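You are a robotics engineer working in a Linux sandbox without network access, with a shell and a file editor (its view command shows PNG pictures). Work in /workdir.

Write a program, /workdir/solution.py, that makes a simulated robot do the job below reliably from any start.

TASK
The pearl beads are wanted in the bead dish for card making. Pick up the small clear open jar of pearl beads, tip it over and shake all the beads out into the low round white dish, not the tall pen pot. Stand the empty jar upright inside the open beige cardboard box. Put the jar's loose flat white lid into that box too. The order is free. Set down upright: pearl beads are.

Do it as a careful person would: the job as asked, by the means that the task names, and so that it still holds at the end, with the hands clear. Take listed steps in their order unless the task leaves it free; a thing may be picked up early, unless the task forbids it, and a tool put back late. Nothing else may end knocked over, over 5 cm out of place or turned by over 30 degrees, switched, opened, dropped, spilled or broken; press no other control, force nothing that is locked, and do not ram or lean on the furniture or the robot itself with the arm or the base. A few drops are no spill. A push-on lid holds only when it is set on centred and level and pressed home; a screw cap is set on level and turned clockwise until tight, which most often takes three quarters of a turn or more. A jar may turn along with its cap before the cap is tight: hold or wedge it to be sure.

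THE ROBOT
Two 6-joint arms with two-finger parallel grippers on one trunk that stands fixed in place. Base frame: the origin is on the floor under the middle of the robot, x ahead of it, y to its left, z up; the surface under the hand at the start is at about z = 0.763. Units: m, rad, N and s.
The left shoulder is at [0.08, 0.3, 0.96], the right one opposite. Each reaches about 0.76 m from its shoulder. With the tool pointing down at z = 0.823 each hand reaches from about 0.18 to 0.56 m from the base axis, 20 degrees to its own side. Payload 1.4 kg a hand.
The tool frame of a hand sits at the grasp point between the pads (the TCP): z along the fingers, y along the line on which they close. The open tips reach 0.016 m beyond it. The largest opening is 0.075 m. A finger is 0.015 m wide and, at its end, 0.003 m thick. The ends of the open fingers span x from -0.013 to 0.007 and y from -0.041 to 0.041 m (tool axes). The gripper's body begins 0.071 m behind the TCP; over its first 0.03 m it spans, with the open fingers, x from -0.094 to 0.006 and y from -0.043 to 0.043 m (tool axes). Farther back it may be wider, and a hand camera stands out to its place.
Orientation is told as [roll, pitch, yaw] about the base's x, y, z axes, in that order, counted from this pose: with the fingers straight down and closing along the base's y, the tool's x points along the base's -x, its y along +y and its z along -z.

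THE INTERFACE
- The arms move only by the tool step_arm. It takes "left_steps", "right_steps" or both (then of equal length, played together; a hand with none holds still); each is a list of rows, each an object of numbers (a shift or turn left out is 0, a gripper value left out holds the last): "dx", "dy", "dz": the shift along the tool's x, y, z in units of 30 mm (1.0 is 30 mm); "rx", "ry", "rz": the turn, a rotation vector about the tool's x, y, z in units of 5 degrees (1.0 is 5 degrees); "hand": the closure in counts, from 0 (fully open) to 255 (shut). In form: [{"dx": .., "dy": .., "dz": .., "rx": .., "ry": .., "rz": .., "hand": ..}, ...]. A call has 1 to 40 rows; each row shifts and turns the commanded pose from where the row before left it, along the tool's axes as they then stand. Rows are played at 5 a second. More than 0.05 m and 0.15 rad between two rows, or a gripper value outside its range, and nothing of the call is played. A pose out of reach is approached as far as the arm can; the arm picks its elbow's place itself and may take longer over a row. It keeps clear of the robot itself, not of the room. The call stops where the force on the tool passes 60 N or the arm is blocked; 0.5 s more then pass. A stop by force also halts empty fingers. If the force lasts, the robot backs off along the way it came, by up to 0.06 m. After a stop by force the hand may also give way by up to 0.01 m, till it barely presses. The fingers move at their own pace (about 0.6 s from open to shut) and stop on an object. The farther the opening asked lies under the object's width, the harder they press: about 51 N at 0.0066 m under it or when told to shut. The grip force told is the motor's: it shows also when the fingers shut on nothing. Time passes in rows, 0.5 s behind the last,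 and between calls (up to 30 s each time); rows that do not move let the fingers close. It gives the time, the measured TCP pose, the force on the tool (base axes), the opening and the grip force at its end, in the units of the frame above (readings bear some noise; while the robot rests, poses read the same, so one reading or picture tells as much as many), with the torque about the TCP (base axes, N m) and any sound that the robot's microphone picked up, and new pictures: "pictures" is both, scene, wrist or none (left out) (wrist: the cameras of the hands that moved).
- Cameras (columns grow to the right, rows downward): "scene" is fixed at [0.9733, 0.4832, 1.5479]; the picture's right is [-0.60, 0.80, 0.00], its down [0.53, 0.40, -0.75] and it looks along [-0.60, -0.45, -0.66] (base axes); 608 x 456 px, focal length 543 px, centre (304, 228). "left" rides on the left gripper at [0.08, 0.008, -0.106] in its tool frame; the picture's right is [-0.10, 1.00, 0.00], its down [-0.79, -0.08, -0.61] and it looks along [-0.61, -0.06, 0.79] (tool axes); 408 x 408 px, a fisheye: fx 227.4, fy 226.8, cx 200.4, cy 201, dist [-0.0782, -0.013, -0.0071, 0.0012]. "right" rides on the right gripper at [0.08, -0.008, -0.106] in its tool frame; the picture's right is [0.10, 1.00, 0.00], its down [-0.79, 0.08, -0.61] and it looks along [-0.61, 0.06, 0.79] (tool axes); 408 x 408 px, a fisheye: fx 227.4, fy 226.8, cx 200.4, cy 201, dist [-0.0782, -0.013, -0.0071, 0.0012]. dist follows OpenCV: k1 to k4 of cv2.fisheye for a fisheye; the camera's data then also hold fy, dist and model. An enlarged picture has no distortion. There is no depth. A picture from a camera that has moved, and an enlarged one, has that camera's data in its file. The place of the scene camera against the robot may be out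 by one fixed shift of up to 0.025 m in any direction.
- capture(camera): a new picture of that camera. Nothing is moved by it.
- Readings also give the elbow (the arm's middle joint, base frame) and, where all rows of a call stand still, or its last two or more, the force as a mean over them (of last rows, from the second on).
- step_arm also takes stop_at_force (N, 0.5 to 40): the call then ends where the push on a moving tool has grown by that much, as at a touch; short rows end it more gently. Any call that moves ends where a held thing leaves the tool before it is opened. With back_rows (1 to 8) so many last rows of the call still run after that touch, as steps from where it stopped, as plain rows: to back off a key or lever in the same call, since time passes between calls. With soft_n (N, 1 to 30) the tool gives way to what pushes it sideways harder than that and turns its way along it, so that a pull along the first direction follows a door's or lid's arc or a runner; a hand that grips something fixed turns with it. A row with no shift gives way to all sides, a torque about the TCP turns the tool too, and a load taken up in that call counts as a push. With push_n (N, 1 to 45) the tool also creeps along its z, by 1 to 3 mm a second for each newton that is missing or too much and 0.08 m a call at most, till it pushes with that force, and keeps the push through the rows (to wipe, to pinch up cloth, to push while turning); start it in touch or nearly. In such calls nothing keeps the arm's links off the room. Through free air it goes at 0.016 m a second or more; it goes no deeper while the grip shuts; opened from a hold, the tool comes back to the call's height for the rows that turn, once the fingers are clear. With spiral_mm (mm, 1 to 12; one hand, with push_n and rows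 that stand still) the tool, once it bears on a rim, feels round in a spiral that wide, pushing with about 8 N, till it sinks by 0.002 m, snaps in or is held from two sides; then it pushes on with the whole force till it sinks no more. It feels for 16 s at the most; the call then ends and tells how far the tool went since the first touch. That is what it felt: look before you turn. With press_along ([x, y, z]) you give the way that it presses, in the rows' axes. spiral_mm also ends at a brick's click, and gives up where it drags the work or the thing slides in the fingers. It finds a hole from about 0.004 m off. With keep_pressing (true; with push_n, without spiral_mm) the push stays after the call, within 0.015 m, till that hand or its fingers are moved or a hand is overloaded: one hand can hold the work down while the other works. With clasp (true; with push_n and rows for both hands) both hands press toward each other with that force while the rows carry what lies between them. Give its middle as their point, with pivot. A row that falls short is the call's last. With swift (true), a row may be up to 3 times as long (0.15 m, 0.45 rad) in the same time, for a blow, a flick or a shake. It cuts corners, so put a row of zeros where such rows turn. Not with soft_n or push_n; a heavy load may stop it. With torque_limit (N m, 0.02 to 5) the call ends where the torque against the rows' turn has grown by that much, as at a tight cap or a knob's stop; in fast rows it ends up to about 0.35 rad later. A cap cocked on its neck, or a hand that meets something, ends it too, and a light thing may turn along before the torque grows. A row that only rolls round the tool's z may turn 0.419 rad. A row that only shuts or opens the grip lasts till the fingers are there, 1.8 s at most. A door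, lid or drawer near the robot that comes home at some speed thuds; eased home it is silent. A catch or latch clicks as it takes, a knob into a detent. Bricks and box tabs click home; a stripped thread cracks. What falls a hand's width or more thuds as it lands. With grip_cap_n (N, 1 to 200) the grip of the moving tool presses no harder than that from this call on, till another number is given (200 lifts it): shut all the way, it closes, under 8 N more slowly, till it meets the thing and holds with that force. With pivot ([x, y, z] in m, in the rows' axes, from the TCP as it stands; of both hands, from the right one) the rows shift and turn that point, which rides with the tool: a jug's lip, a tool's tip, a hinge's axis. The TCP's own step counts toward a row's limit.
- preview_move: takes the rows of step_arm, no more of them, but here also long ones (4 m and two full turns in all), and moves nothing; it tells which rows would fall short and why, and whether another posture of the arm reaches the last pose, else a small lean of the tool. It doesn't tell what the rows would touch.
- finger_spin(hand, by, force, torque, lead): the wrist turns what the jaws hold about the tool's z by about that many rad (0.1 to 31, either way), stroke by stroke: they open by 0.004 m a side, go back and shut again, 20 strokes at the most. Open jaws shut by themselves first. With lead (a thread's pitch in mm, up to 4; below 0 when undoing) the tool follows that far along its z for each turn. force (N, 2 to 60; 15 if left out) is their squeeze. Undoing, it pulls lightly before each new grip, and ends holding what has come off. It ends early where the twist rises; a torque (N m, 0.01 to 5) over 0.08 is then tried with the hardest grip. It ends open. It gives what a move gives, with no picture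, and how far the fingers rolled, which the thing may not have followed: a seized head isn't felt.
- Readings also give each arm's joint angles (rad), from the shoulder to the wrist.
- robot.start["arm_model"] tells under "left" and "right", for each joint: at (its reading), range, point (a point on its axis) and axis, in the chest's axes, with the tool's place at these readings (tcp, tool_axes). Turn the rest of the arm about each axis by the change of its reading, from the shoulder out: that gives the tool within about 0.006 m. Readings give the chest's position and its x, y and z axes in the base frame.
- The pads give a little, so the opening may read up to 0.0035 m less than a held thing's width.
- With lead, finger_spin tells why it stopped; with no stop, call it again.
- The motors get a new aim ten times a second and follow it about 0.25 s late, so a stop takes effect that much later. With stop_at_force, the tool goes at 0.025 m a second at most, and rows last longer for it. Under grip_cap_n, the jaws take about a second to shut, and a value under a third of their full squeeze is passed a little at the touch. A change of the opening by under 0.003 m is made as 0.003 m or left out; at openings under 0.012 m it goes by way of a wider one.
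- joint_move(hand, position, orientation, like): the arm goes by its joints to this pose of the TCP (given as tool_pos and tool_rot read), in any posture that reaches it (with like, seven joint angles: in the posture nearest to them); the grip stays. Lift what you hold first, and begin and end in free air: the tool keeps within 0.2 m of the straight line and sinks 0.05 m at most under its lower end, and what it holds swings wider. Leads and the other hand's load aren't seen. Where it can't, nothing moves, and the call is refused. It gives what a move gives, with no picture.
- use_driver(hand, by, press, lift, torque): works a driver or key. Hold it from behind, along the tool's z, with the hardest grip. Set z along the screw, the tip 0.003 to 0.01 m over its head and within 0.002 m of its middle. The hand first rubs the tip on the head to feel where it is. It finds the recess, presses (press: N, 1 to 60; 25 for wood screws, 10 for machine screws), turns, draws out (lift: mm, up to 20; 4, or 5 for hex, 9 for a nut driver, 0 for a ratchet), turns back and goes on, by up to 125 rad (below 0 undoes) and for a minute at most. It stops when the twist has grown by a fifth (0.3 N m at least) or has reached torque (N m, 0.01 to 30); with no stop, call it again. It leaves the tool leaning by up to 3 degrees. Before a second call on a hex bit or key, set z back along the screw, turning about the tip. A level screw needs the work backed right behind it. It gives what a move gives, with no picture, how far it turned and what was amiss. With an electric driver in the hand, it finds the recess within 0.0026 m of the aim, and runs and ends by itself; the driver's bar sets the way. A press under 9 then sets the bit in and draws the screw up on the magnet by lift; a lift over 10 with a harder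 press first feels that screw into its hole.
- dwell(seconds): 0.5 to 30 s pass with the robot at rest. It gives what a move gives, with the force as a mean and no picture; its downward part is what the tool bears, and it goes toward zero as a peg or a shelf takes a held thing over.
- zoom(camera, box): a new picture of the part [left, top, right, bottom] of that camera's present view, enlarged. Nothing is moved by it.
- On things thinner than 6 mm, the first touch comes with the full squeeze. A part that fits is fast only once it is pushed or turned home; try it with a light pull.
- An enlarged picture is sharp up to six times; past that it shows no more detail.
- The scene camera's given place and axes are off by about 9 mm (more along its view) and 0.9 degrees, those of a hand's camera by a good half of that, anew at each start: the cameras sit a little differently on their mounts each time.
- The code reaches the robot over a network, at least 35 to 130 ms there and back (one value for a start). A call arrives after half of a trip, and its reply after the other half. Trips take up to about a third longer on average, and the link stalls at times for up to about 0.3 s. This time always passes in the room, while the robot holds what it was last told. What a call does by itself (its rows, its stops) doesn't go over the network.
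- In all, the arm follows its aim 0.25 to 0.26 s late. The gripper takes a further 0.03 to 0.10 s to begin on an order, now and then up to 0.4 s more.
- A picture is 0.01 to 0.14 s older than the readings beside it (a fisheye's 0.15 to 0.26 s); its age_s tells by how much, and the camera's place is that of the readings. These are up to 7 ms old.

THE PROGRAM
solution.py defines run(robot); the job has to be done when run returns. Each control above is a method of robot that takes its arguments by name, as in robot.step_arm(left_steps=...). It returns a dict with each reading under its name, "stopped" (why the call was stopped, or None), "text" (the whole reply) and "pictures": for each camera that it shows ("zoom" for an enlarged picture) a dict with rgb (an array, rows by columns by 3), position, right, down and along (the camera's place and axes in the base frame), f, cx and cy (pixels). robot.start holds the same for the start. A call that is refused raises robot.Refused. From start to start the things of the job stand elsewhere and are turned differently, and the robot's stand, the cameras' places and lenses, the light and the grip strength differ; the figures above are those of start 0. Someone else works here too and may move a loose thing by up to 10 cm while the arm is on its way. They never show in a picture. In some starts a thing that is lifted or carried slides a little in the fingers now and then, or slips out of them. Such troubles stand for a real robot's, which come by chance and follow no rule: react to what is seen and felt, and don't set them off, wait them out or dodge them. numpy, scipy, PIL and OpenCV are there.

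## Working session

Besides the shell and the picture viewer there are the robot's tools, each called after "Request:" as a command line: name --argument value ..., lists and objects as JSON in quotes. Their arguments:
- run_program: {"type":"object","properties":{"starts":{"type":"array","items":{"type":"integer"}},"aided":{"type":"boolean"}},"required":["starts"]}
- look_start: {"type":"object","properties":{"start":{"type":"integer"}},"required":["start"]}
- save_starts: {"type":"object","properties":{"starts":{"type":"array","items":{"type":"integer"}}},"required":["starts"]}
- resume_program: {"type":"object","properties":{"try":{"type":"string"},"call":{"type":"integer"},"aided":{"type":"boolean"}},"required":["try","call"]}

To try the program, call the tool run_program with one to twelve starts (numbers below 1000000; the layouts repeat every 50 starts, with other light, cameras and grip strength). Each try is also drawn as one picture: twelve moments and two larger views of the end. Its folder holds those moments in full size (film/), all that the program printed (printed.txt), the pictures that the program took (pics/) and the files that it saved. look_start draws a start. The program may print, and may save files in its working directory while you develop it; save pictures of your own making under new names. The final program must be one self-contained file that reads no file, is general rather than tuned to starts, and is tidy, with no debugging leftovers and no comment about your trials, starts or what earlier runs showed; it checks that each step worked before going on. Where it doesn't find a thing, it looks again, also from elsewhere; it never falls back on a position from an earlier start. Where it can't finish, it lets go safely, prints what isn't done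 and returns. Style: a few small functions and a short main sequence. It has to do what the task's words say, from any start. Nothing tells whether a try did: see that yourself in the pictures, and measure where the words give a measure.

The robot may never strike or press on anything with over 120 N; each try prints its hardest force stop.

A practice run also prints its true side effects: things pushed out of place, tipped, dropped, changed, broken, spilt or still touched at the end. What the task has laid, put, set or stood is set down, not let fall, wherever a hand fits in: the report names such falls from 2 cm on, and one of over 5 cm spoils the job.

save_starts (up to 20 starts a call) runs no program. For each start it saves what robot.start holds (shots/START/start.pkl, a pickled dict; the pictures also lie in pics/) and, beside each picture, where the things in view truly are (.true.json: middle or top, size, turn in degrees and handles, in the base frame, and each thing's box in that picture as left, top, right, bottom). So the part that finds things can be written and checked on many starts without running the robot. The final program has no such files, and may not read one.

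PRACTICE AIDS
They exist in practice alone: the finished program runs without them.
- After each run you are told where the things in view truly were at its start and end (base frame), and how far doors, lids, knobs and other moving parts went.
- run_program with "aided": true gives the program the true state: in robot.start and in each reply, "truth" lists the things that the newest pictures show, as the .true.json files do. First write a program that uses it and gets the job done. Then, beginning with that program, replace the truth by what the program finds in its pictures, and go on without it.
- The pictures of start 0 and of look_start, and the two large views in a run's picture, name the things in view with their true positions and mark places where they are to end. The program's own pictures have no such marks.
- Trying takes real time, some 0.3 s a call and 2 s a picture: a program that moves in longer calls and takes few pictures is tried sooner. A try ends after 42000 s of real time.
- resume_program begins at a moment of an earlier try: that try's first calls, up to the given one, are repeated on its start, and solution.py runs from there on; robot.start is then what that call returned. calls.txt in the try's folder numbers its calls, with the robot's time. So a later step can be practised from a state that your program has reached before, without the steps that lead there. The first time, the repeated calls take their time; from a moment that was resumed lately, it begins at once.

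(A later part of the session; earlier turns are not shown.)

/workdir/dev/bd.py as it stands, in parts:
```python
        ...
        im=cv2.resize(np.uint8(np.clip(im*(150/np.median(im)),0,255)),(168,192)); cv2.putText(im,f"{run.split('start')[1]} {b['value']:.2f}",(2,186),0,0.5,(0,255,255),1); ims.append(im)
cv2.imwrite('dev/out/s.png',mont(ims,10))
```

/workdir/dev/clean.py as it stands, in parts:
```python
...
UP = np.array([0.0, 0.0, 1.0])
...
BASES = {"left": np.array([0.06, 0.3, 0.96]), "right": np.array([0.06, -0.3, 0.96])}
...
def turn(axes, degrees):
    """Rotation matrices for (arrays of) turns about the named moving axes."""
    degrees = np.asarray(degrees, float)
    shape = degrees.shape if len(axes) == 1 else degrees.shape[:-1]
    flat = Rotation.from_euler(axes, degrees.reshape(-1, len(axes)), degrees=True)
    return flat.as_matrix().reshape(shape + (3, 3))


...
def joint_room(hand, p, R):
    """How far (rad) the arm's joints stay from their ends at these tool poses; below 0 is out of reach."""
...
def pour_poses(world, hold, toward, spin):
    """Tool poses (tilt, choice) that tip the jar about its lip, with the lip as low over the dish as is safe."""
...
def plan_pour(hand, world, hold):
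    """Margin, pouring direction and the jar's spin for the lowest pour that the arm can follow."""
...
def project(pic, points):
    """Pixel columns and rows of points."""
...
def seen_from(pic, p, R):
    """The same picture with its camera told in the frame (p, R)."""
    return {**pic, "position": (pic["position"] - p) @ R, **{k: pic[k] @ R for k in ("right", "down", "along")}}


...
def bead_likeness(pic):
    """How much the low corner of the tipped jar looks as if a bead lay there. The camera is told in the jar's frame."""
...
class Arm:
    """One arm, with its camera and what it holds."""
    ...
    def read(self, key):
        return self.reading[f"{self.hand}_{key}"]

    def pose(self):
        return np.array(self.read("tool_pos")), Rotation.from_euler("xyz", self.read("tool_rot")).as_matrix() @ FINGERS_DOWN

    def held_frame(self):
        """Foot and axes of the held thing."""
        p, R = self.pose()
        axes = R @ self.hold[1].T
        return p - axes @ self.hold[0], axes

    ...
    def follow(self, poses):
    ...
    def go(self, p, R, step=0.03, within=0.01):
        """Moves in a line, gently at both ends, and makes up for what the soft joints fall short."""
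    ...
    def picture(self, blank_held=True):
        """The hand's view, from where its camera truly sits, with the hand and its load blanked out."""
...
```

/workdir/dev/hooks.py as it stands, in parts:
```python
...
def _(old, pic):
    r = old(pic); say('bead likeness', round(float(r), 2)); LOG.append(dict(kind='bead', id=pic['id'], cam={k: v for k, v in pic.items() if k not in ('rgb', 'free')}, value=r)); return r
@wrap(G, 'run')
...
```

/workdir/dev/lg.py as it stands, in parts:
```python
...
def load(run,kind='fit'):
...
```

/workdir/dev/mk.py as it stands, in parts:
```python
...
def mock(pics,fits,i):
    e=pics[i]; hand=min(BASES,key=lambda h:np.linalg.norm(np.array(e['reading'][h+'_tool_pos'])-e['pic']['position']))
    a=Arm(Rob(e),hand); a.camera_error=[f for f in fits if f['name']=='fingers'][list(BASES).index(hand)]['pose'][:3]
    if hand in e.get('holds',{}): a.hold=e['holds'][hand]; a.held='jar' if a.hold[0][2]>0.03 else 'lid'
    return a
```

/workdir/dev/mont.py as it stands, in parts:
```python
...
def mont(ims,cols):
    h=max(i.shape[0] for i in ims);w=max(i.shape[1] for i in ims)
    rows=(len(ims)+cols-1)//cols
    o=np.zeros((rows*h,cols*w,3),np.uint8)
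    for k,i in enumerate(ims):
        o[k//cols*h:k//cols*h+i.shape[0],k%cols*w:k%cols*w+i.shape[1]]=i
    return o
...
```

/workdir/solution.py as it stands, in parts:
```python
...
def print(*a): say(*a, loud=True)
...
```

```bash
cd /workdir && cat dev/lg.py; cat dev/mk.py; cat dev/su.sh; cat dev/st.py; cat dev/e7.py; cat dev/tp2.py; ls runs | tr '\n' ' '; du -sh runs; df -h . | tail -1
```

```text
exec(open('dev/vz.py').read())
np.set_printoptions(precision=3, suppress=True, linewidth=200)
def load(run,kind='fit'):
    L=pickle.load(open(run+'/log.pkl','rb')); pics={}; fits=[]
    for e in L:
        e['run']=run.split('/')[-1]
        if e['kind']=='pic': e['pic']['rgb']=cv2.imdecode(e['pic']['rgb'],1); pics[e['id']]=e
        elif e['kind']==kind:
            if 'cam' in e:
                rgb=pics[e['id']]['pic']['rgb']; e['pic']={**e['cam'],'rgb':rgb}
                if e.get('free') is not None: e['pic']['free']=np.float32(np.unpackbits(e['free'])[:rgb[...,0].size].reshape(rgb.shape[:2]))
            fits.append(e)
    return pics,fits
exec(open('dev/lg.py').read()); exec(open('dev/part_ctl.py').read())
import glob
def mm(v): return np.round(np.asarray(v,float)*1000).astype(int)
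def tfoot(t): return np.r_[t['centre'][:2],t['foot_top_z'][0]]
class Rob:
    def __init__(s,e): s.start=e['reading']; s.e=e
    def capture(s,camera): return {'pictures':{camera:dict(s.e['pic'])}}
def mock(pics,fits,i):
    e=pics[i]; hand=min(BASES,key=lambda h:np.linalg.norm(np.array(e['reading'][h+'_tool_pos'])-e['pic']['position']))
    a=Arm(Rob(e),hand); a.camera_error=[f for f in fits if f['name']=='fingers'][list(BASES).index(hand)]['pose'][:3]
    if hand in e.get('holds',{}): a.hold=e['holds'][hand]; a.held='jar' if a.hold[0][2]>0.03 else 'lid'
    return a
# short summary of runs
for r in "$@"; do echo "== $r $(grep -o 't=[0-9]*' $r/detail.txt | tail -1)"; grep -h '^!\|truth\]\|stopped\]\|reach\]\|text\]\|slid\]\|unmet\]\|\[65\|LIPS\|likeness\|lower\|Error' $r/detail.txt | sed 's/ F \[[^]]*\]//; s/, /,/g; s/^  //' | cut -c1-135; done
# prints a header with the program's state at a dish look: st.py run call
exec(open('dev/mk.py').read()); import re
run,look=sys.argv[1],int(sys.argv[2]); pics,fits=load(run)
a=mock(pics,fits,look); g=[f for f in fits if f['id']==look and f['name']=='dish'][0]['guess']; place,_=sight(a,a.picture(),'dish',g,0.007)
b=pics[look]['truth']['box']
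print(f"HAND={a.hand!r}; HOLD=(np.array({a.hold[0].tolist()}),np.array({a.hold[1].tolist()})); DISH=np.array({place[:4].tolist()}); BOX=np.array({[*tfoot(b).tolist(),b['yaw']]})")
print("CAMERR=",[f['pose'][:3].tolist() for f in fits if f['name']=='fingers'])

def run(robot):
    arms = [Arm(robot, h) for h in BASES]
    for a, e in zip(arms, CAMERR): a.camera_error = np.array(e)
    arm = next(a for a in arms if a.hand == HAND); other = next(a for a in arms if a is not arm)
    arm.held, arm.hold = 'jar', HOLD; world = {'dish': DISH, 'box': BOX}
    _, toward, spin = plan_pour(arm.hand, world, arm.hold)
    p, R, _ = pour_poses(world, arm.hold, toward, spin); poses = list(zip(p[:, 0], R[:, 0]))
    heading = 72
    other.go(DISH[:3] - 0.24 * turn('Z', heading)[:, 0] + 0.12 * UP, turn('ZY', [heading, -20]) @ FINGERS_DOWN)
    arm.go(*poses[10], 0.012, 0.004); arm.follow(poses[11:14]); ims = [[], []]
    for k in range(14, 23):
        arm.go(*poses[k], 0.005, 0.005)
        if k in (16, 18, 20, 22):
            ims[0].append(robot.zoom(camera=arm.hand, box=[110, 120, 310, 320])['pictures']['zoom']['rgb'])
            pic = robot.capture(camera=other.hand)['pictures'][other.hand]; u, v = project(pic, DISH[:3] + 0.06 * UP)
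            z = robot.zoom(camera=other.hand, box=[int(u - 55), int(v - 55), int(u + 55), int(v + 55)])['pictures']['zoom']; ims[1].append(z['rgb'])
    print({k: v for k, v in z.items() if k != 'rgb'}, {k: v for k, v in pic.items() if k != 'rgb'}, z['rgb'].shape)
    cv2.imwrite('two.png', np.uint8(255 * (np.vstack([np.hstack([cv2.resize(i, (400, 400)) for i in r]) for r in ims])[..., ::-1] / 255.) ** 0.8))
import sys; sys.path.insert(0,'dev')
from tp import *
def sim(s):
    W=true_world(s); spots=spots_between(W); t0=time.time(); o=f'{s:2d}'; full=True
    for k in range(7):
        name='lid' if not in_box('lid',W) else 'jar'
        if name=='jar' and in_box('jar',W): break
        m,h,l=plan_grip(name,W,spots,full); o+=f' | {name} {h[0]}{LEANS[l]} {m*1000:.0f}'
        if name=='jar' and full:
            pm,tw,sp=plan_pour(h,W,grip_pose('jar',np.zeros(3),0,LEANS[l]))
            if LEANS[l]>55 and pm>0:
                lip=pour_poses(W,grip_pose('jar',np.zeros(3),0,LEANS[l]),tw,sp)[2][:,0]
                full=False; o+=f' POUR {pm*1000:.0f} tw{tw} sp{(sp+180)%360-180:.0f} lip{np.round((lip[[18,22,26]]-0.046)*1000).astype(int)}'
        m,spot,hd=plan_put(h,l,name,W,spots,full); W[name]=np.r_[spot,0]
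        o+=f" {'box' if in_box(name,W) else 'tab'} {m*1000:.0f}"
    return o+' %.0fs'%(time.time()-t0)
if __name__=='__main__':
    from multiprocessing import Pool
    for o in Pool(2).imap(sim,[int(a) for a in sys.argv[1:]] or range(40)): print(o)
003_start0 004_start10 005_start10 006_start0 006_start1 006_start3 007_start3 008_start3 009_start0 009_start1 010_start11 010_start2 010_start27 010_start32 010_start5 010_start7 011_start5 012_start24 012_start26 012_start32 012_start7 013_start26 013_start30 013_start36 013_start37 013_start39 013_start7 014_start39 015_start39 016_start39 017_start3 017_start4 017_start6 017_start76 017_start8 017_start80 017_start89 017_start9 018_start18 018_start20 018_start3 018_start33 018_start8 018_start80 018_start89 018_start9 019_start89 020_start89 021_start102 021_start105 021_start110 021_start111 021_start112 021_start113 021_start114 021_start115 021_start116 021_start117 021_start119 021_start121 022_start116 023_start116 024_start114 024_start116 024_start122 024_start123 024_start125 024_start127 024_start128 024_start129 024_start131 024_start132 024_start134 024_start135 1.7G	runs
/dev/vda        252G  3.2G   78G   4% /
```

```bash
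cd /workdir && grep -H "bead likeness" runs/*/detail.txt | sed 's/runs\///; s/\/detail.txt: *#/ /; s/bead likeness//; s/start//' | tr '\n' ';'
```

```text
009_0 98  0.25;009_1 112  0.26;010_11 104  0.24;010_2 127  0.56;010_2 159  0.25;010_27 125  0.22;010_32 135  0.28;010_5 122  0.79;010_5 154  0.22;010_7 157  0.29;012_24 98  0.22;012_32 102  0.37;013_26 101  0.26;013_30 109  0.32;013_36 149  0.29;013_37 103  0.22;013_39 137  0.23;013_7 108  0.19;017_4 113  0.2;017_6 103  0.16;017_76 99  0.18;017_8 106  0.77;017_8 150  0.36;017_80 99  0.74;017_80 137  0.31;017_89 140  0.29;017_9 115  0.29;018_18 112  0.2;018_20 120  0.08;018_3 129  0.2;018_33 142  0.16;018_8 98  0.18;018_80 101  0.72;018_80 135  0.19;018_89 138  0.75;018_89 175  0.27;018_9 112  0.24;021_102 99  0.19;021_105 106  0.14;021_110 99  0.2;021_111 101  0.67;021_111 133  0.3;021_112 96  0.22;021_113 102  0.13;021_114 117  0.17;021_115 100  0.21;021_116 97  0.2;021_117 103  0.18;021_119 101  0.52;021_119 133  0.22;021_121 100  0.21;024_114 110  0.17;024_116 104  0.29;024_122 99  0.23;024_123 104  0.75;024_123 141  0.72;024_123 179  0.21;024_125 99  0.22;024_127 139  0.17;024_128 106  0.21;024_129 109  0.49;024_129 145  0.17;024_131 106  0.19;024_132 103  0.3;024_134 122  0.17;024_135 103  0.22;
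```

```bash
cd /workdir && cat dev/vz.py | head -30; cat > dev/q15.py <<'E'
exec(open('dev/mk.py').read())
ims=[]
for run in ['018_start80','018_start89','021_start111','021_start119','024_start123','024_start129']:
    run='runs/'+run
    pics,fits=load(run); _,B=load(run,'bead')
    for i,e in pics.items():
        if i>=B[0]['id'] and e.get('holds') and 'dist' in e['pic'] and e['pic']['rgb'].shape[0]==408 and 'aim' not in e:
            a=mock(pics,fits,i); pic=seen_from(a.picture(blank_held=False),*a.held_frame()); t=np.degrees(np.arccos(a.held_frame()[1][2,2]))
            if t>60 and i not in [b['id'] for b in B]: continue
            val=bead_likeness(pic)
            u,v=project(pic,np.array([0,0,0.03])); u,v=int(u),int(v); im=pic['rgb'][max(0,v-92):v+68,u-70:u+70,::-1]
            im=cv2.resize(np.uint8(np.clip(im*(150/np.median(im)),0,255)),(168,192)); cv2.putText(im,f"{run.split('start')[1]} {t:.0f} {val:.2f}",(2,186),0,0.5,(0,255,255),1); ims.append(im)
cv2.imwrite('dev/out/s.png',mont(ims,9))
E
python dev/q15.py
```

```text
import sys,json,pickle,time; sys.path.insert(0,'dev')
exec(open('dev/part_plan.py').read()+open('dev/part_vis.py').read())
from mont import mont
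from tp import true_world,NAMES
def tool(r,h): return np.array(r[h+'_tool_pos']), Rotation.from_euler('xyz',r[h+'_tool_rot']).as_matrix()@FINGERS_DOWN
def draw(pic,name,pose,size=300,pad=1.3,text='',gamma=0.8):
    model=outline(name,np.linalg.norm(pic['position'][:2]-pose[:2]))
    u,v=project(pic,placed(model[:,0],pose[:3],attitude(pic,name,pose[None])[0]))
    cu,cv_=(u.min()+u.max())/2,(v.min()+v.max())/2; h=max(np.ptp(u),np.ptp(v))/2*pad; k=size/2/h
    M=np.array([[k,0,size/2-k*cu],[0,k,size/2-k*cv_]])
    im=cv2.warpAffine(((pic['rgb'][...,::-1]/255.)**gamma*255).astype(np.uint8),M,(size,size),flags=cv2.INTER_CUBIC)
    for a,b in zip(u,v): cv2.circle(im,(int((k*a+M[0,2])*8),int((k*b+M[1,2])*8)),8,(0,0,255),-1,cv2.LINE_AA,3)
    cv2.putText(im,text,(3,14),0,0.45,(0,255,0),1); return im
```

View /workdir/dev/out/s.png

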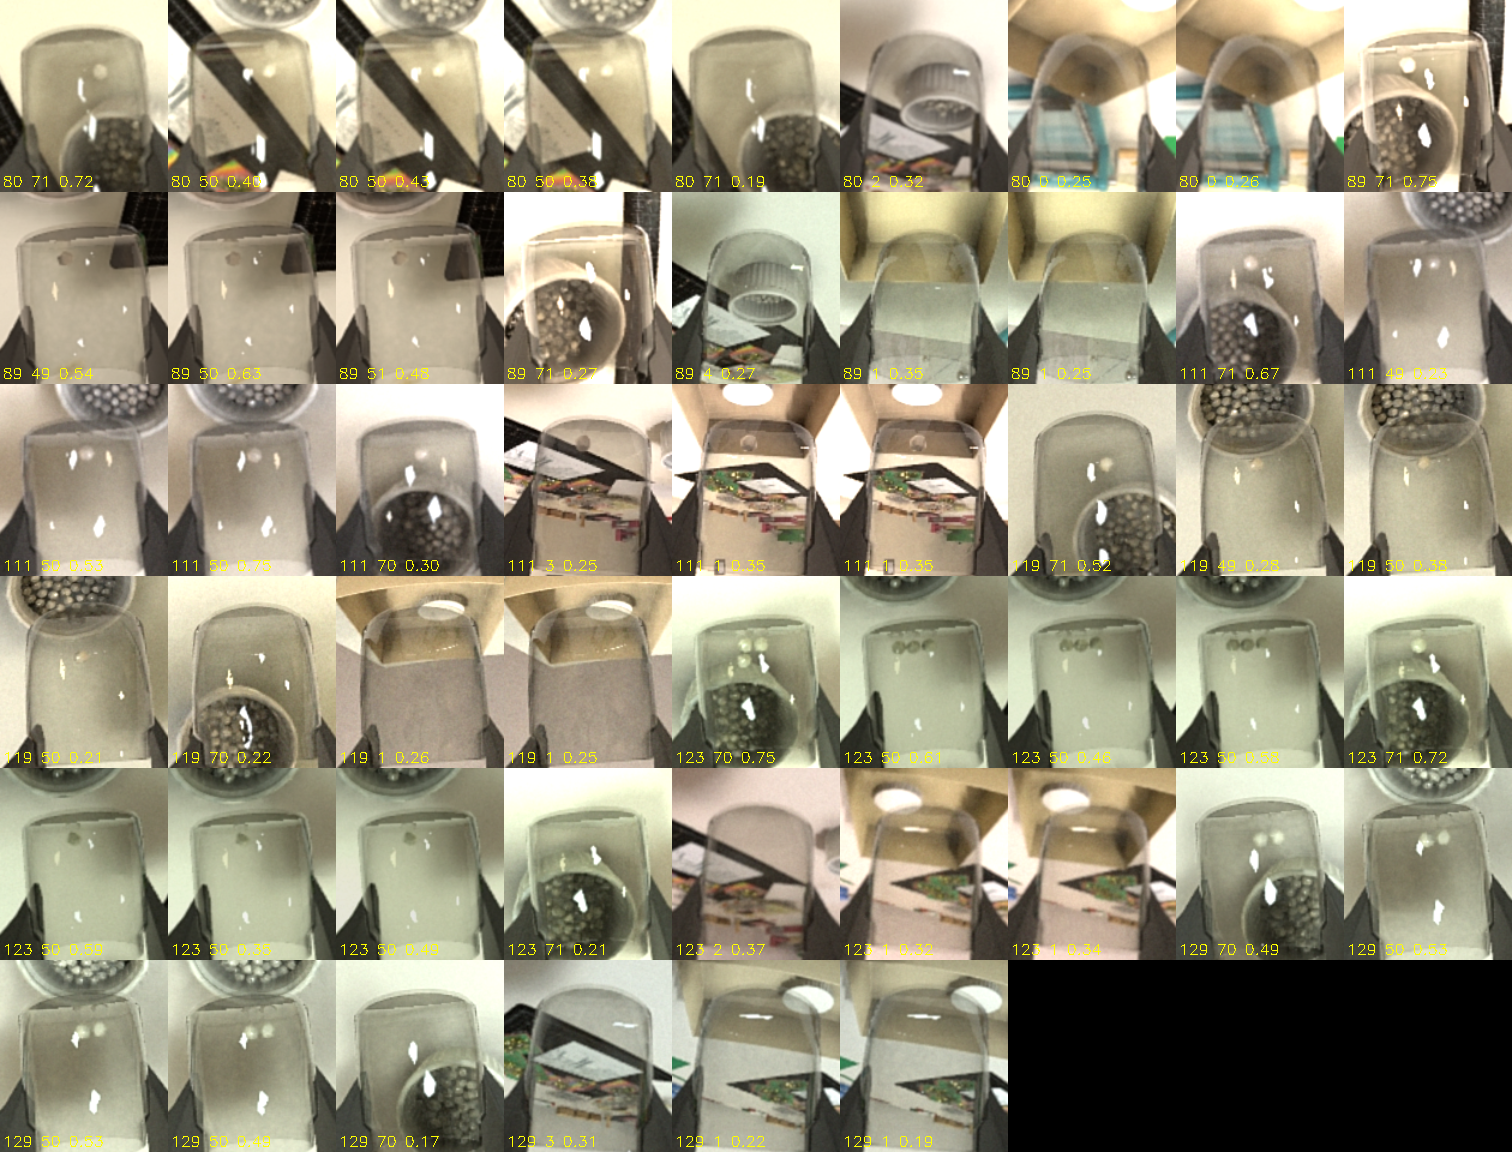

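```bash
cd /workdir && grep -n "dish\|likeness" runs/021_start111/detail.txt | tail -8; cat > dev/e8.py <<'E'

def run(robot):
    import pickle
    arms = [Arm(robot, h) for h in BASES]
    for a, e in zip(arms, CAMERR): a.camera_error = np.array(e)
    arm = next(a for a in arms if a.hand == HAND)
    arm.held, arm.hold = 'jar', HOLD; world = {'dish': DISH, 'box': BOX}
    _, toward, spin = plan_pour(arm.hand, world, arm.hold)
    p, R, _ = pour_poses(world, arm.hold, toward, spin); poses = list(zip(p[:, 0], R[:, 0])); ims = []; P = []
    for k, up, ahead in ((14, .006, 0), (16, .006, 0), (12, .006, 0), (12, .04, -0.03), (12, .04, -0.06), (8, .04, -0.06), (4, .04, -0.06), (0, .04, -0.06)):
        arm.go(poses[k][0] + up * UP + ahead * turn('Z', toward)[:, 0], poses[k][1], 0.012)
        pic = seen_from(arm.picture(False), *arm.held_frame()); u, v = project(pic, np.array([0.022, 0, 0.008]))
        z = robot.zoom(camera=arm.hand, box=[int(u - 50), int(v - 35), int(u + 50), int(v + 35)])['pictures']['zoom']; ims.append(z['rgb'])
        z['position'] = z['position'] - arm.pose()[1] @ arm.camera_error; z = seen_from(z, *arm.held_frame())
        print(k * 5, round(bead_likeness(pic), 2), round(bead_likeness(z), 2), z['rgb'].shape, z['f'], int(u), int(v))
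    cv2.imwrite('two.png', np.vstack([np.hstack([cv2.resize(i, (400, 280)) for i in r]) for r in (ims[:4], ims[4:])])[..., ::-1])
E
python dev/st.py runs/021_start111 108 > dev/hdr.py || grep -n "=>" runs/021_start111/detail.txt; cat dev/clean.py dev/hdr.py dev/e8.py > solution.py; sed -n 128,136p runs/021_start111/calls.txt | cut -c1-100
```

```text
47:  #94 [truth] dish moved by [0, 3, 0] tilt 0
53:  #101 bead likeness 0.67
59:  #107 sight<home_in<pour dish 0.64 d=[-26, 7, -4] [ 0.  -0.6 -0.6] off [-13, 1, 0]
60:  #107   => pour dish 0.65 d [-28, 8, -4] off [-14, 2, 0]
61:  #109 sight<home_in<pour dish 0.65 d=[0, -4, -1] [ 0.  -0.8  0.3] off [-15, -2, -2]
62:  #109   => pour dish 0.65 d [0, -2, -2] off [-14, 0, -2]
66:  #133 bead likeness 0.3
74:  #151 close_up<survey<look_around dish 0.66 d=[4, 0, 6] [0. 0. 0.] off [21, 4, 9]
43:  #75   => pour dish 0.63 d [14, -2, -4] off [12, -3, 0]
45:  #77   => pour dish 0.62 d [2, 2, 3] off [13, -2, 4]
60:  #107   => pour dish 0.65 d [-28, 8, -4] off [-14, 2, 0]
62:  #109   => pour dish 0.65 d [0, -2, -2] off [-14, 0, -2]
128 197.1 s step_arm
129 198.1 s step_arm
130 200.1 s step_arm
131 203.1 s step_arm
132 203.1 s capture
133 203.6 s capture
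134 207.3 s step_arm
135 213.6 s step_arm
136 214.4 s step_armTraceback (most recent call last):
  File "/workdir/dev/st.py", line 4, in <module>
    a=mock(pics,fits,look); g=[f for f in fits if f['id']==look and f['name']=='dish'][0]['guess']; place,_=sight(a,a.picture(),'dish',g,0.007)
  File "<string>", line 9, in mock
KeyError: 108
```

```bash
cd /workdir && sed -n 36,70p runs/021_start111/detail.txt | cut -c1-150; python dev/st.py runs/021_start111 109 > dev/hdr.py; cat dev/clean.py dev/hdr.py dev/e8.py > solution.py
```

```text
  #70 check_hold<pick<next_step jar 0.50 d=[2, 0, 1] [ 0.   0.5 -1. ] 
  #70   hold jar bel-true [2, -2, 3] tilt bel 6 true 1
  #70 POUR left 0 (np.float64(0.020852842275378813), np.float64(-77.93311271702966), np.int64(10))
  #73 check_hold<pour<next_step jar 0.53 d=[0, 0, 1] [ 0.  -0.2 -0.8] 
  #73 check_hold<pour<next_step jar 0.53 d=[0, 0, 1] [ 0.  -0.2 -0.8] 
  #73   hold jar bel-true [5, -5, 0] tilt bel 49 true 46
  #75 sight<home_in<pour dish 0.62 d=[10, 4, -2] [0.  2.6 1.6] off [8, 3, 3]
  #75   => pour dish 0.63 d [14, -2, -4] off [12, -3, 0]
  #77 sight<home_in<pour dish 0.62 d=[-1, 6, 6] [0.  2.  1.4] off [11, 3, 6]
  #77   => pour dish 0.62 d [2, 2, 3] off [13, -2, 4]
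  #93 [reach] pour<next_step<attempt left -0.03 end 0.04
  #94 [truth] dish moved by [0, 3, 0] tilt 0
  #95 [reach] pour<next_step<attempt left -0.04 end 0.04
  #97 [reach] pour<next_step<attempt left -0.06 end 0.04
  #100 check_hold<pour<next_step jar 0.46 d=[0, -1, 1] [ 0.  -0.9 -1.7] 
  #100 check_hold<pour<next_step jar 0.46 d=[0, -1, 1] [ 0.  -1.  -1.6] 
  #100   hold jar bel-true [5, -2, 0] tilt bel 71 true 67
  #101 bead likeness 0.67
  #102 LIPS [(101, -20, 9, 16), (116, -20, 8, 24), (128, -15, 7, 45)]
  #102 POUR left 1 (np.float64(0.020513173168681537), np.float64(101.55980765272022), np.int64(-10))
  #105 check_hold<pour<next_step jar 0.45 d=[-1, -1, 1] [ 0.   0.1 -1.1] 
  #105 check_hold<pour<next_step jar 0.47 d=[3, 0, 3] [ 0.  -0.2  0.6] 
  #105   hold jar bel-true [-6, -1, -5] tilt bel 49 true 51
  #107 sight<home_in<pour dish 0.64 d=[-26, 7, -4] [ 0.  -0.6 -0.6] off [-13, 1, 0]
  #107   => pour dish 0.65 d [-28, 8, -4] off [-14, 2, 0]
  #109 sight<home_in<pour dish 0.65 d=[0, -4, -1] [ 0.  -0.8  0.3] off [-15, -2, -2]
  #109   => pour dish 0.65 d [0, -2, -2] off [-14, 0, -2]
  #132 check_hold<pour<next_step jar 0.52 d=[0, 1, 0] [ 0.   0.3 -0.5] 
  #132 check_hold<pour<next_step jar 0.52 d=[0, 1, 0] [ 0.   0.3 -0.4] 
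  #132   hold jar bel-true [-6, -6, -7] tilt bel 70 true 72
  #133 bead likeness 0.3
  #134 LIPS [(101, -13, 4, 18), (117, -11, 4, 23), (131, -3, 2, 43)]
  #134 plan_put ['left', 'jar'] 10 [0.476 0.2   0.759] -13.475994327593531
  #142 lower jar dz -17 vs expected 6 True F [-3.2, 0.4, 5.2] true over table -1 tilt 7
  #143 [truth] jar moved by [2, -4, -3] tilt 0
```

Request:
resume_program --try "021_start111" --call 133 --aided true

```text
start 111: the program ran to its end; ended at 229 s after 26 calls; force stops 0; side effects: jar pearls is still touched; picture: runs/025_start111/film.png
truly, at the start (base frame, m): pearl beads jar middle [0.524, 0.076, 0.794], turned -162.0 degrees; bead dish middle [0.474, 0.389, 0.784], turned 166.0 degrees; card box top [0.582, -0.11, 0.763], turned 157.0 degrees; jar lid middle [0.486, 0.196, 0.767], turned -83.0 degrees; card box middle [0.582, -0.11, 0.791], turned 157.0 degrees; cover of the winter card middle [0.75, 0.409, 0.765], turned to -0.0 degrees (shut 0.0, open 170.0); gift tag middle [0.797, 0.257, 0.771], turned -117.0 degrees; craft mat middle [0.799, 0.435, 0.763], turned -83.0 degrees
truly, at the end (base frame, m): pearl beads jar middle [0.431, 0.508, 0.915], turned 168.0 degrees; bead dish middle [0.474, 0.394, 0.784], turned 164.0 degrees; card box top [0.583, -0.11, 0.763], turned 157.0 degrees; jar lid middle [0.596, -0.105, 0.771], turned -146.0 degrees; card box middle [0.583, -0.11, 0.791], turned 157.0 degrees; paper sheet middle [0.65, 0.674, 0.763], its own corners [[0.614, 0.798, 0.762], [0.523, 0.692, 0.762], [0.686, 0.551, 0.765], [0.778, 0.656, 0.765]], 100% lying open; paper sheet middle [0.653, 0.679, 0.763], its own corners [[0.614, 0.802, 0.762], [0.525, 0.694, 0.762],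 [0.691, 0.556, 0.765], [0.78, 0.664, 0.765]], 100% lying open; cover of the winter card middle [0.75, 0.409, 0.765], turned to -0.0 degrees (shut 0.0, open 170.0); gift tag middle [0.78, 0.569, 0.774], turned -69.0 degrees; craft mat middle [0.799, 0.435, 0.763], turned -83.0 degrees; gift tag middle [0.863, 0.508, 0.771], turned -63.0 degrees
truly, parts that move: cover of the winter card turns from 0 (shut) to 170 (open) degrees: -0 at the start, -0 to -0 on the way, -0 at the end; press cover plate turns from 0 (shut) to 108 (open) degrees: 0 at the start, 0 to 0 on the way, 0 at the end; press bed slides from 0 (shut) to 250 (open) mm: 0 at the start, 0 to 0 on the way, 0 at the end; press crank turns from 0 (shut) to 1800 (open) degrees: 0 at the start, 0 to 0 on the way, 0 at the end; press roller turns from 0 (shut) to 360 (open) degrees: -0 at the start, -0 to -0 on the way, -0 at the end
70 0.9 0.49 (408, 408, 3) 845.6 209 147
80 0.44 0.47 (408, 408, 3) 844.4 209 146
60 0.71 0.46 (408, 408, 3) 845.6 209 147
60 0.55 0.46 (408, 408, 3) 845.6 209 147
60 0.36 0.45 (408, 408, 3) 845.6 209 147
40 0.53 0.6 (408, 408, 3) 844.4 209 146
20 0.29 0.44 (408, 408, 3) 845.6 209 147
0 0.48 0.52 (408, 408, 3) 845.6 210 147
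```

View /workdir/runs/025_start111/two.png

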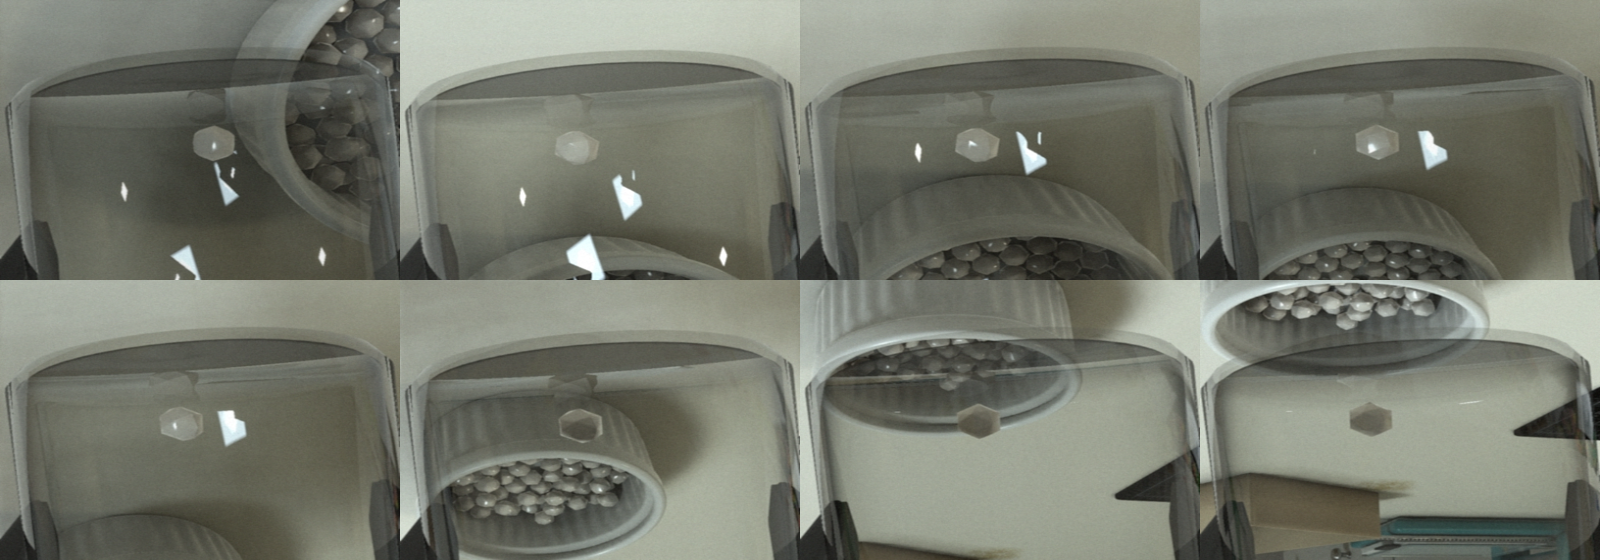

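```bash
cd /workdir && cat > dev/e9.py <<'E'

def run(robot):
    import pickle
    arms = [Arm(robot, h) for h in BASES]
    for a, e in zip(arms, CAMERR): a.camera_error = np.array(e)
    arm = next(a for a in arms if a.hand == HAND)
    arm.held, arm.hold = 'jar', HOLD; world = {'dish': DISH, 'box': BOX}
    toward, t, spin = Rotation.from_matrix(arm.held_frame()[1]).as_euler('ZYZ', degrees=True)
    p, R, _ = pour_poses(world, arm.hold, toward, spin); poses = list(zip(p[:, 0], R[:, 0])); ims = []
    print(toward, t, spin, joint_room(HAND, p, R)[-3:, 0], arm.pose()[0] - p[14, 0])
    def look(): ims.append(robot.zoom(camera=arm.hand, box=[145, 95, 255, 205])['pictures']['zoom']['rgb'])
    look()
    for last in (22, 26):
        arm.go(*poses[15], 0.005, 0.005)
        arm.follow(poses[16:last + 1])
        arm.follow([(q + 0.004 * UP, r) for q, r in poses[last:14:-1]])
        look()
    cv2.imwrite('two.png', np.hstack(ims)[50:350, :, ::-1])
E
grep "=> pour\|likeness" runs/024_start123/detail.txt runs/024_start129/detail.txt | cut -c1-70; i=$(grep "=> pour" runs/024_start123/detail.txt | sed -n 2p | sed 's/ *#\([0-9]*\).*/\1/'); python dev/st.py runs/024_start123 $i > dev/hdr.py; cat dev/clean.py dev/hdr.py dev/e9.py > solution.py
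```

```text
runs/024_start123/detail.txt:  #74   => pour dish 0.67 d [1, -3, 4] of
runs/024_start123/detail.txt:  #76   => pour dish 0.68 d [1, -2, 0] of
runs/024_start123/detail.txt:  #104 bead likeness 0.75
runs/024_start123/detail.txt:  #110   => pour dish 0.74 d [2, -1, -2] 
runs/024_start123/detail.txt:  #112   => pour dish 0.73 d [-1, 1, -1] 
runs/024_start123/detail.txt:  #141 bead likeness 0.72
runs/024_start123/detail.txt:  #147   => pour dish 0.74 d [1, 1, 1] of
runs/024_start123/detail.txt:  #149   => pour dish 0.73 d [0, -1, -1] 
runs/024_start123/detail.txt:  #179 bead likeness 0.21
runs/024_start129/detail.txt:  #80   => pour dish 0.64 d [7, 0, -4] of
runs/024_start129/detail.txt:  #82   => pour dish 0.69 d [0, 0, -1] of
runs/024_start129/detail.txt:  #109 bead likeness 0.49
runs/024_start129/detail.txt:  #115   => pour dish 0.68 d [1, 3, -1] o
runs/024_start129/detail.txt:  #117   => pour dish 0.69 d [1, -1, 1] o
runs/024_start129/detail.txt:  #145 bead likeness 0.17
```

Request:
resume_program --try "024_start123" --call 104 --aided true

```text
start 123: the program ran to its end; ended at 158 s after 10 calls; force stops 0; side effects: jar pearls tipped; jar pearls is still touched; picture: runs/026_start123/film.png
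truly, at the start (base frame, m): pearl beads jar middle [0.64, 0.075, 0.791], turned -44.0 degrees; bead dish middle [0.526, 0.316, 0.781], turned 66.0 degrees; card box top [0.594, -0.162, 0.76], turned 123.0 degrees; jar lid middle [0.509, 0.111, 0.764], turned -92.0 degrees; card box middle [0.594, -0.162, 0.788], turned 123.0 degrees; cover of the winter card middle [0.803, 0.281, 0.762], turned to -0.0 degrees (shut 0.0, open 170.0)
truly, at the end (base frame, m): pearl beads jar middle [0.525, 0.367, 0.849], turned -111.0 degrees; bead dish middle [0.526, 0.316, 0.781], turned 66.0 degrees; card box top [0.594, -0.162, 0.76], turned 123.0 degrees; jar lid middle [0.618, -0.18, 0.768], turned -166.0 degrees; card box middle [0.594, -0.162, 0.788], turned 123.0 degrees; cover of the winter card middle [0.803, 0.281, 0.762], turned to -0.0 degrees (shut 0.0, open 170.0); paper sheet middle [0.746, 0.559, 0.76], its own corners [[0.73, 0.686, 0.759], [0.623, 0.596, 0.759], [0.762, 0.431, 0.762], [0.869, 0.521, 0.762]], 100% lying open; paper sheet middle [0.749, 0.563, 0.76], its own corners [[0.73, 0.69, 0.759], [0.625, 0.598, 0.759], [0.768, 0.436, 0.762], [0.873, 0.528, 0.762]], 100% lying open; craft mat middle [0.856, 0.299, 0.76], turned -92.0 degrees; gift tag middle [0.857, 0.435, 0.771], turned -78.0 degrees; gift tag middle [0.826, 0.124, 0.768], turned -126.0 degrees; gift tag middle [0.93, 0.362, 0.768], turned -72.0 degrees; gift tag middle [0.946, 0.323, 0.773], turned -69.0 degrees; gift tag middle [0.937, 0.214, 0.774], turned -128.0 degrees; gift tag middle [0.908, 0.149, 0.769], turned -133.0 degrees; gift tag middle [0.947, 0.25, 0.77], turned -109.0 degrees
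truly, parts that move: cover of the winter card turns from 0 (shut) to 170 (open) degrees: -0 at the start, -0 to -0 on the way, -0 at the end; press cover plate turns from 0 (shut) to 108 (open) degrees: 0 at the start, 0 to 0 on the way, 0 at the end; press bed slides from 0 (shut) to 250 (open) mm: 0 at the start, 0 to 0 on the way, 0 at the end; press crank turns from 0 (shut) to 1800 (open) degrees: 0 at the start, 0 to 0 on the way, 0 at the end; press roller turns from 0 (shut) to 360 (open) degrees: -0 at the start, -0 to -0 on the way, -0 at the end
-85.24102356869528 70.44376275317326 14.218883762434862 [0.35062378 0.23190625 0.02646209] [ 0.00053984 -0.00169591 -0.00282084]
```

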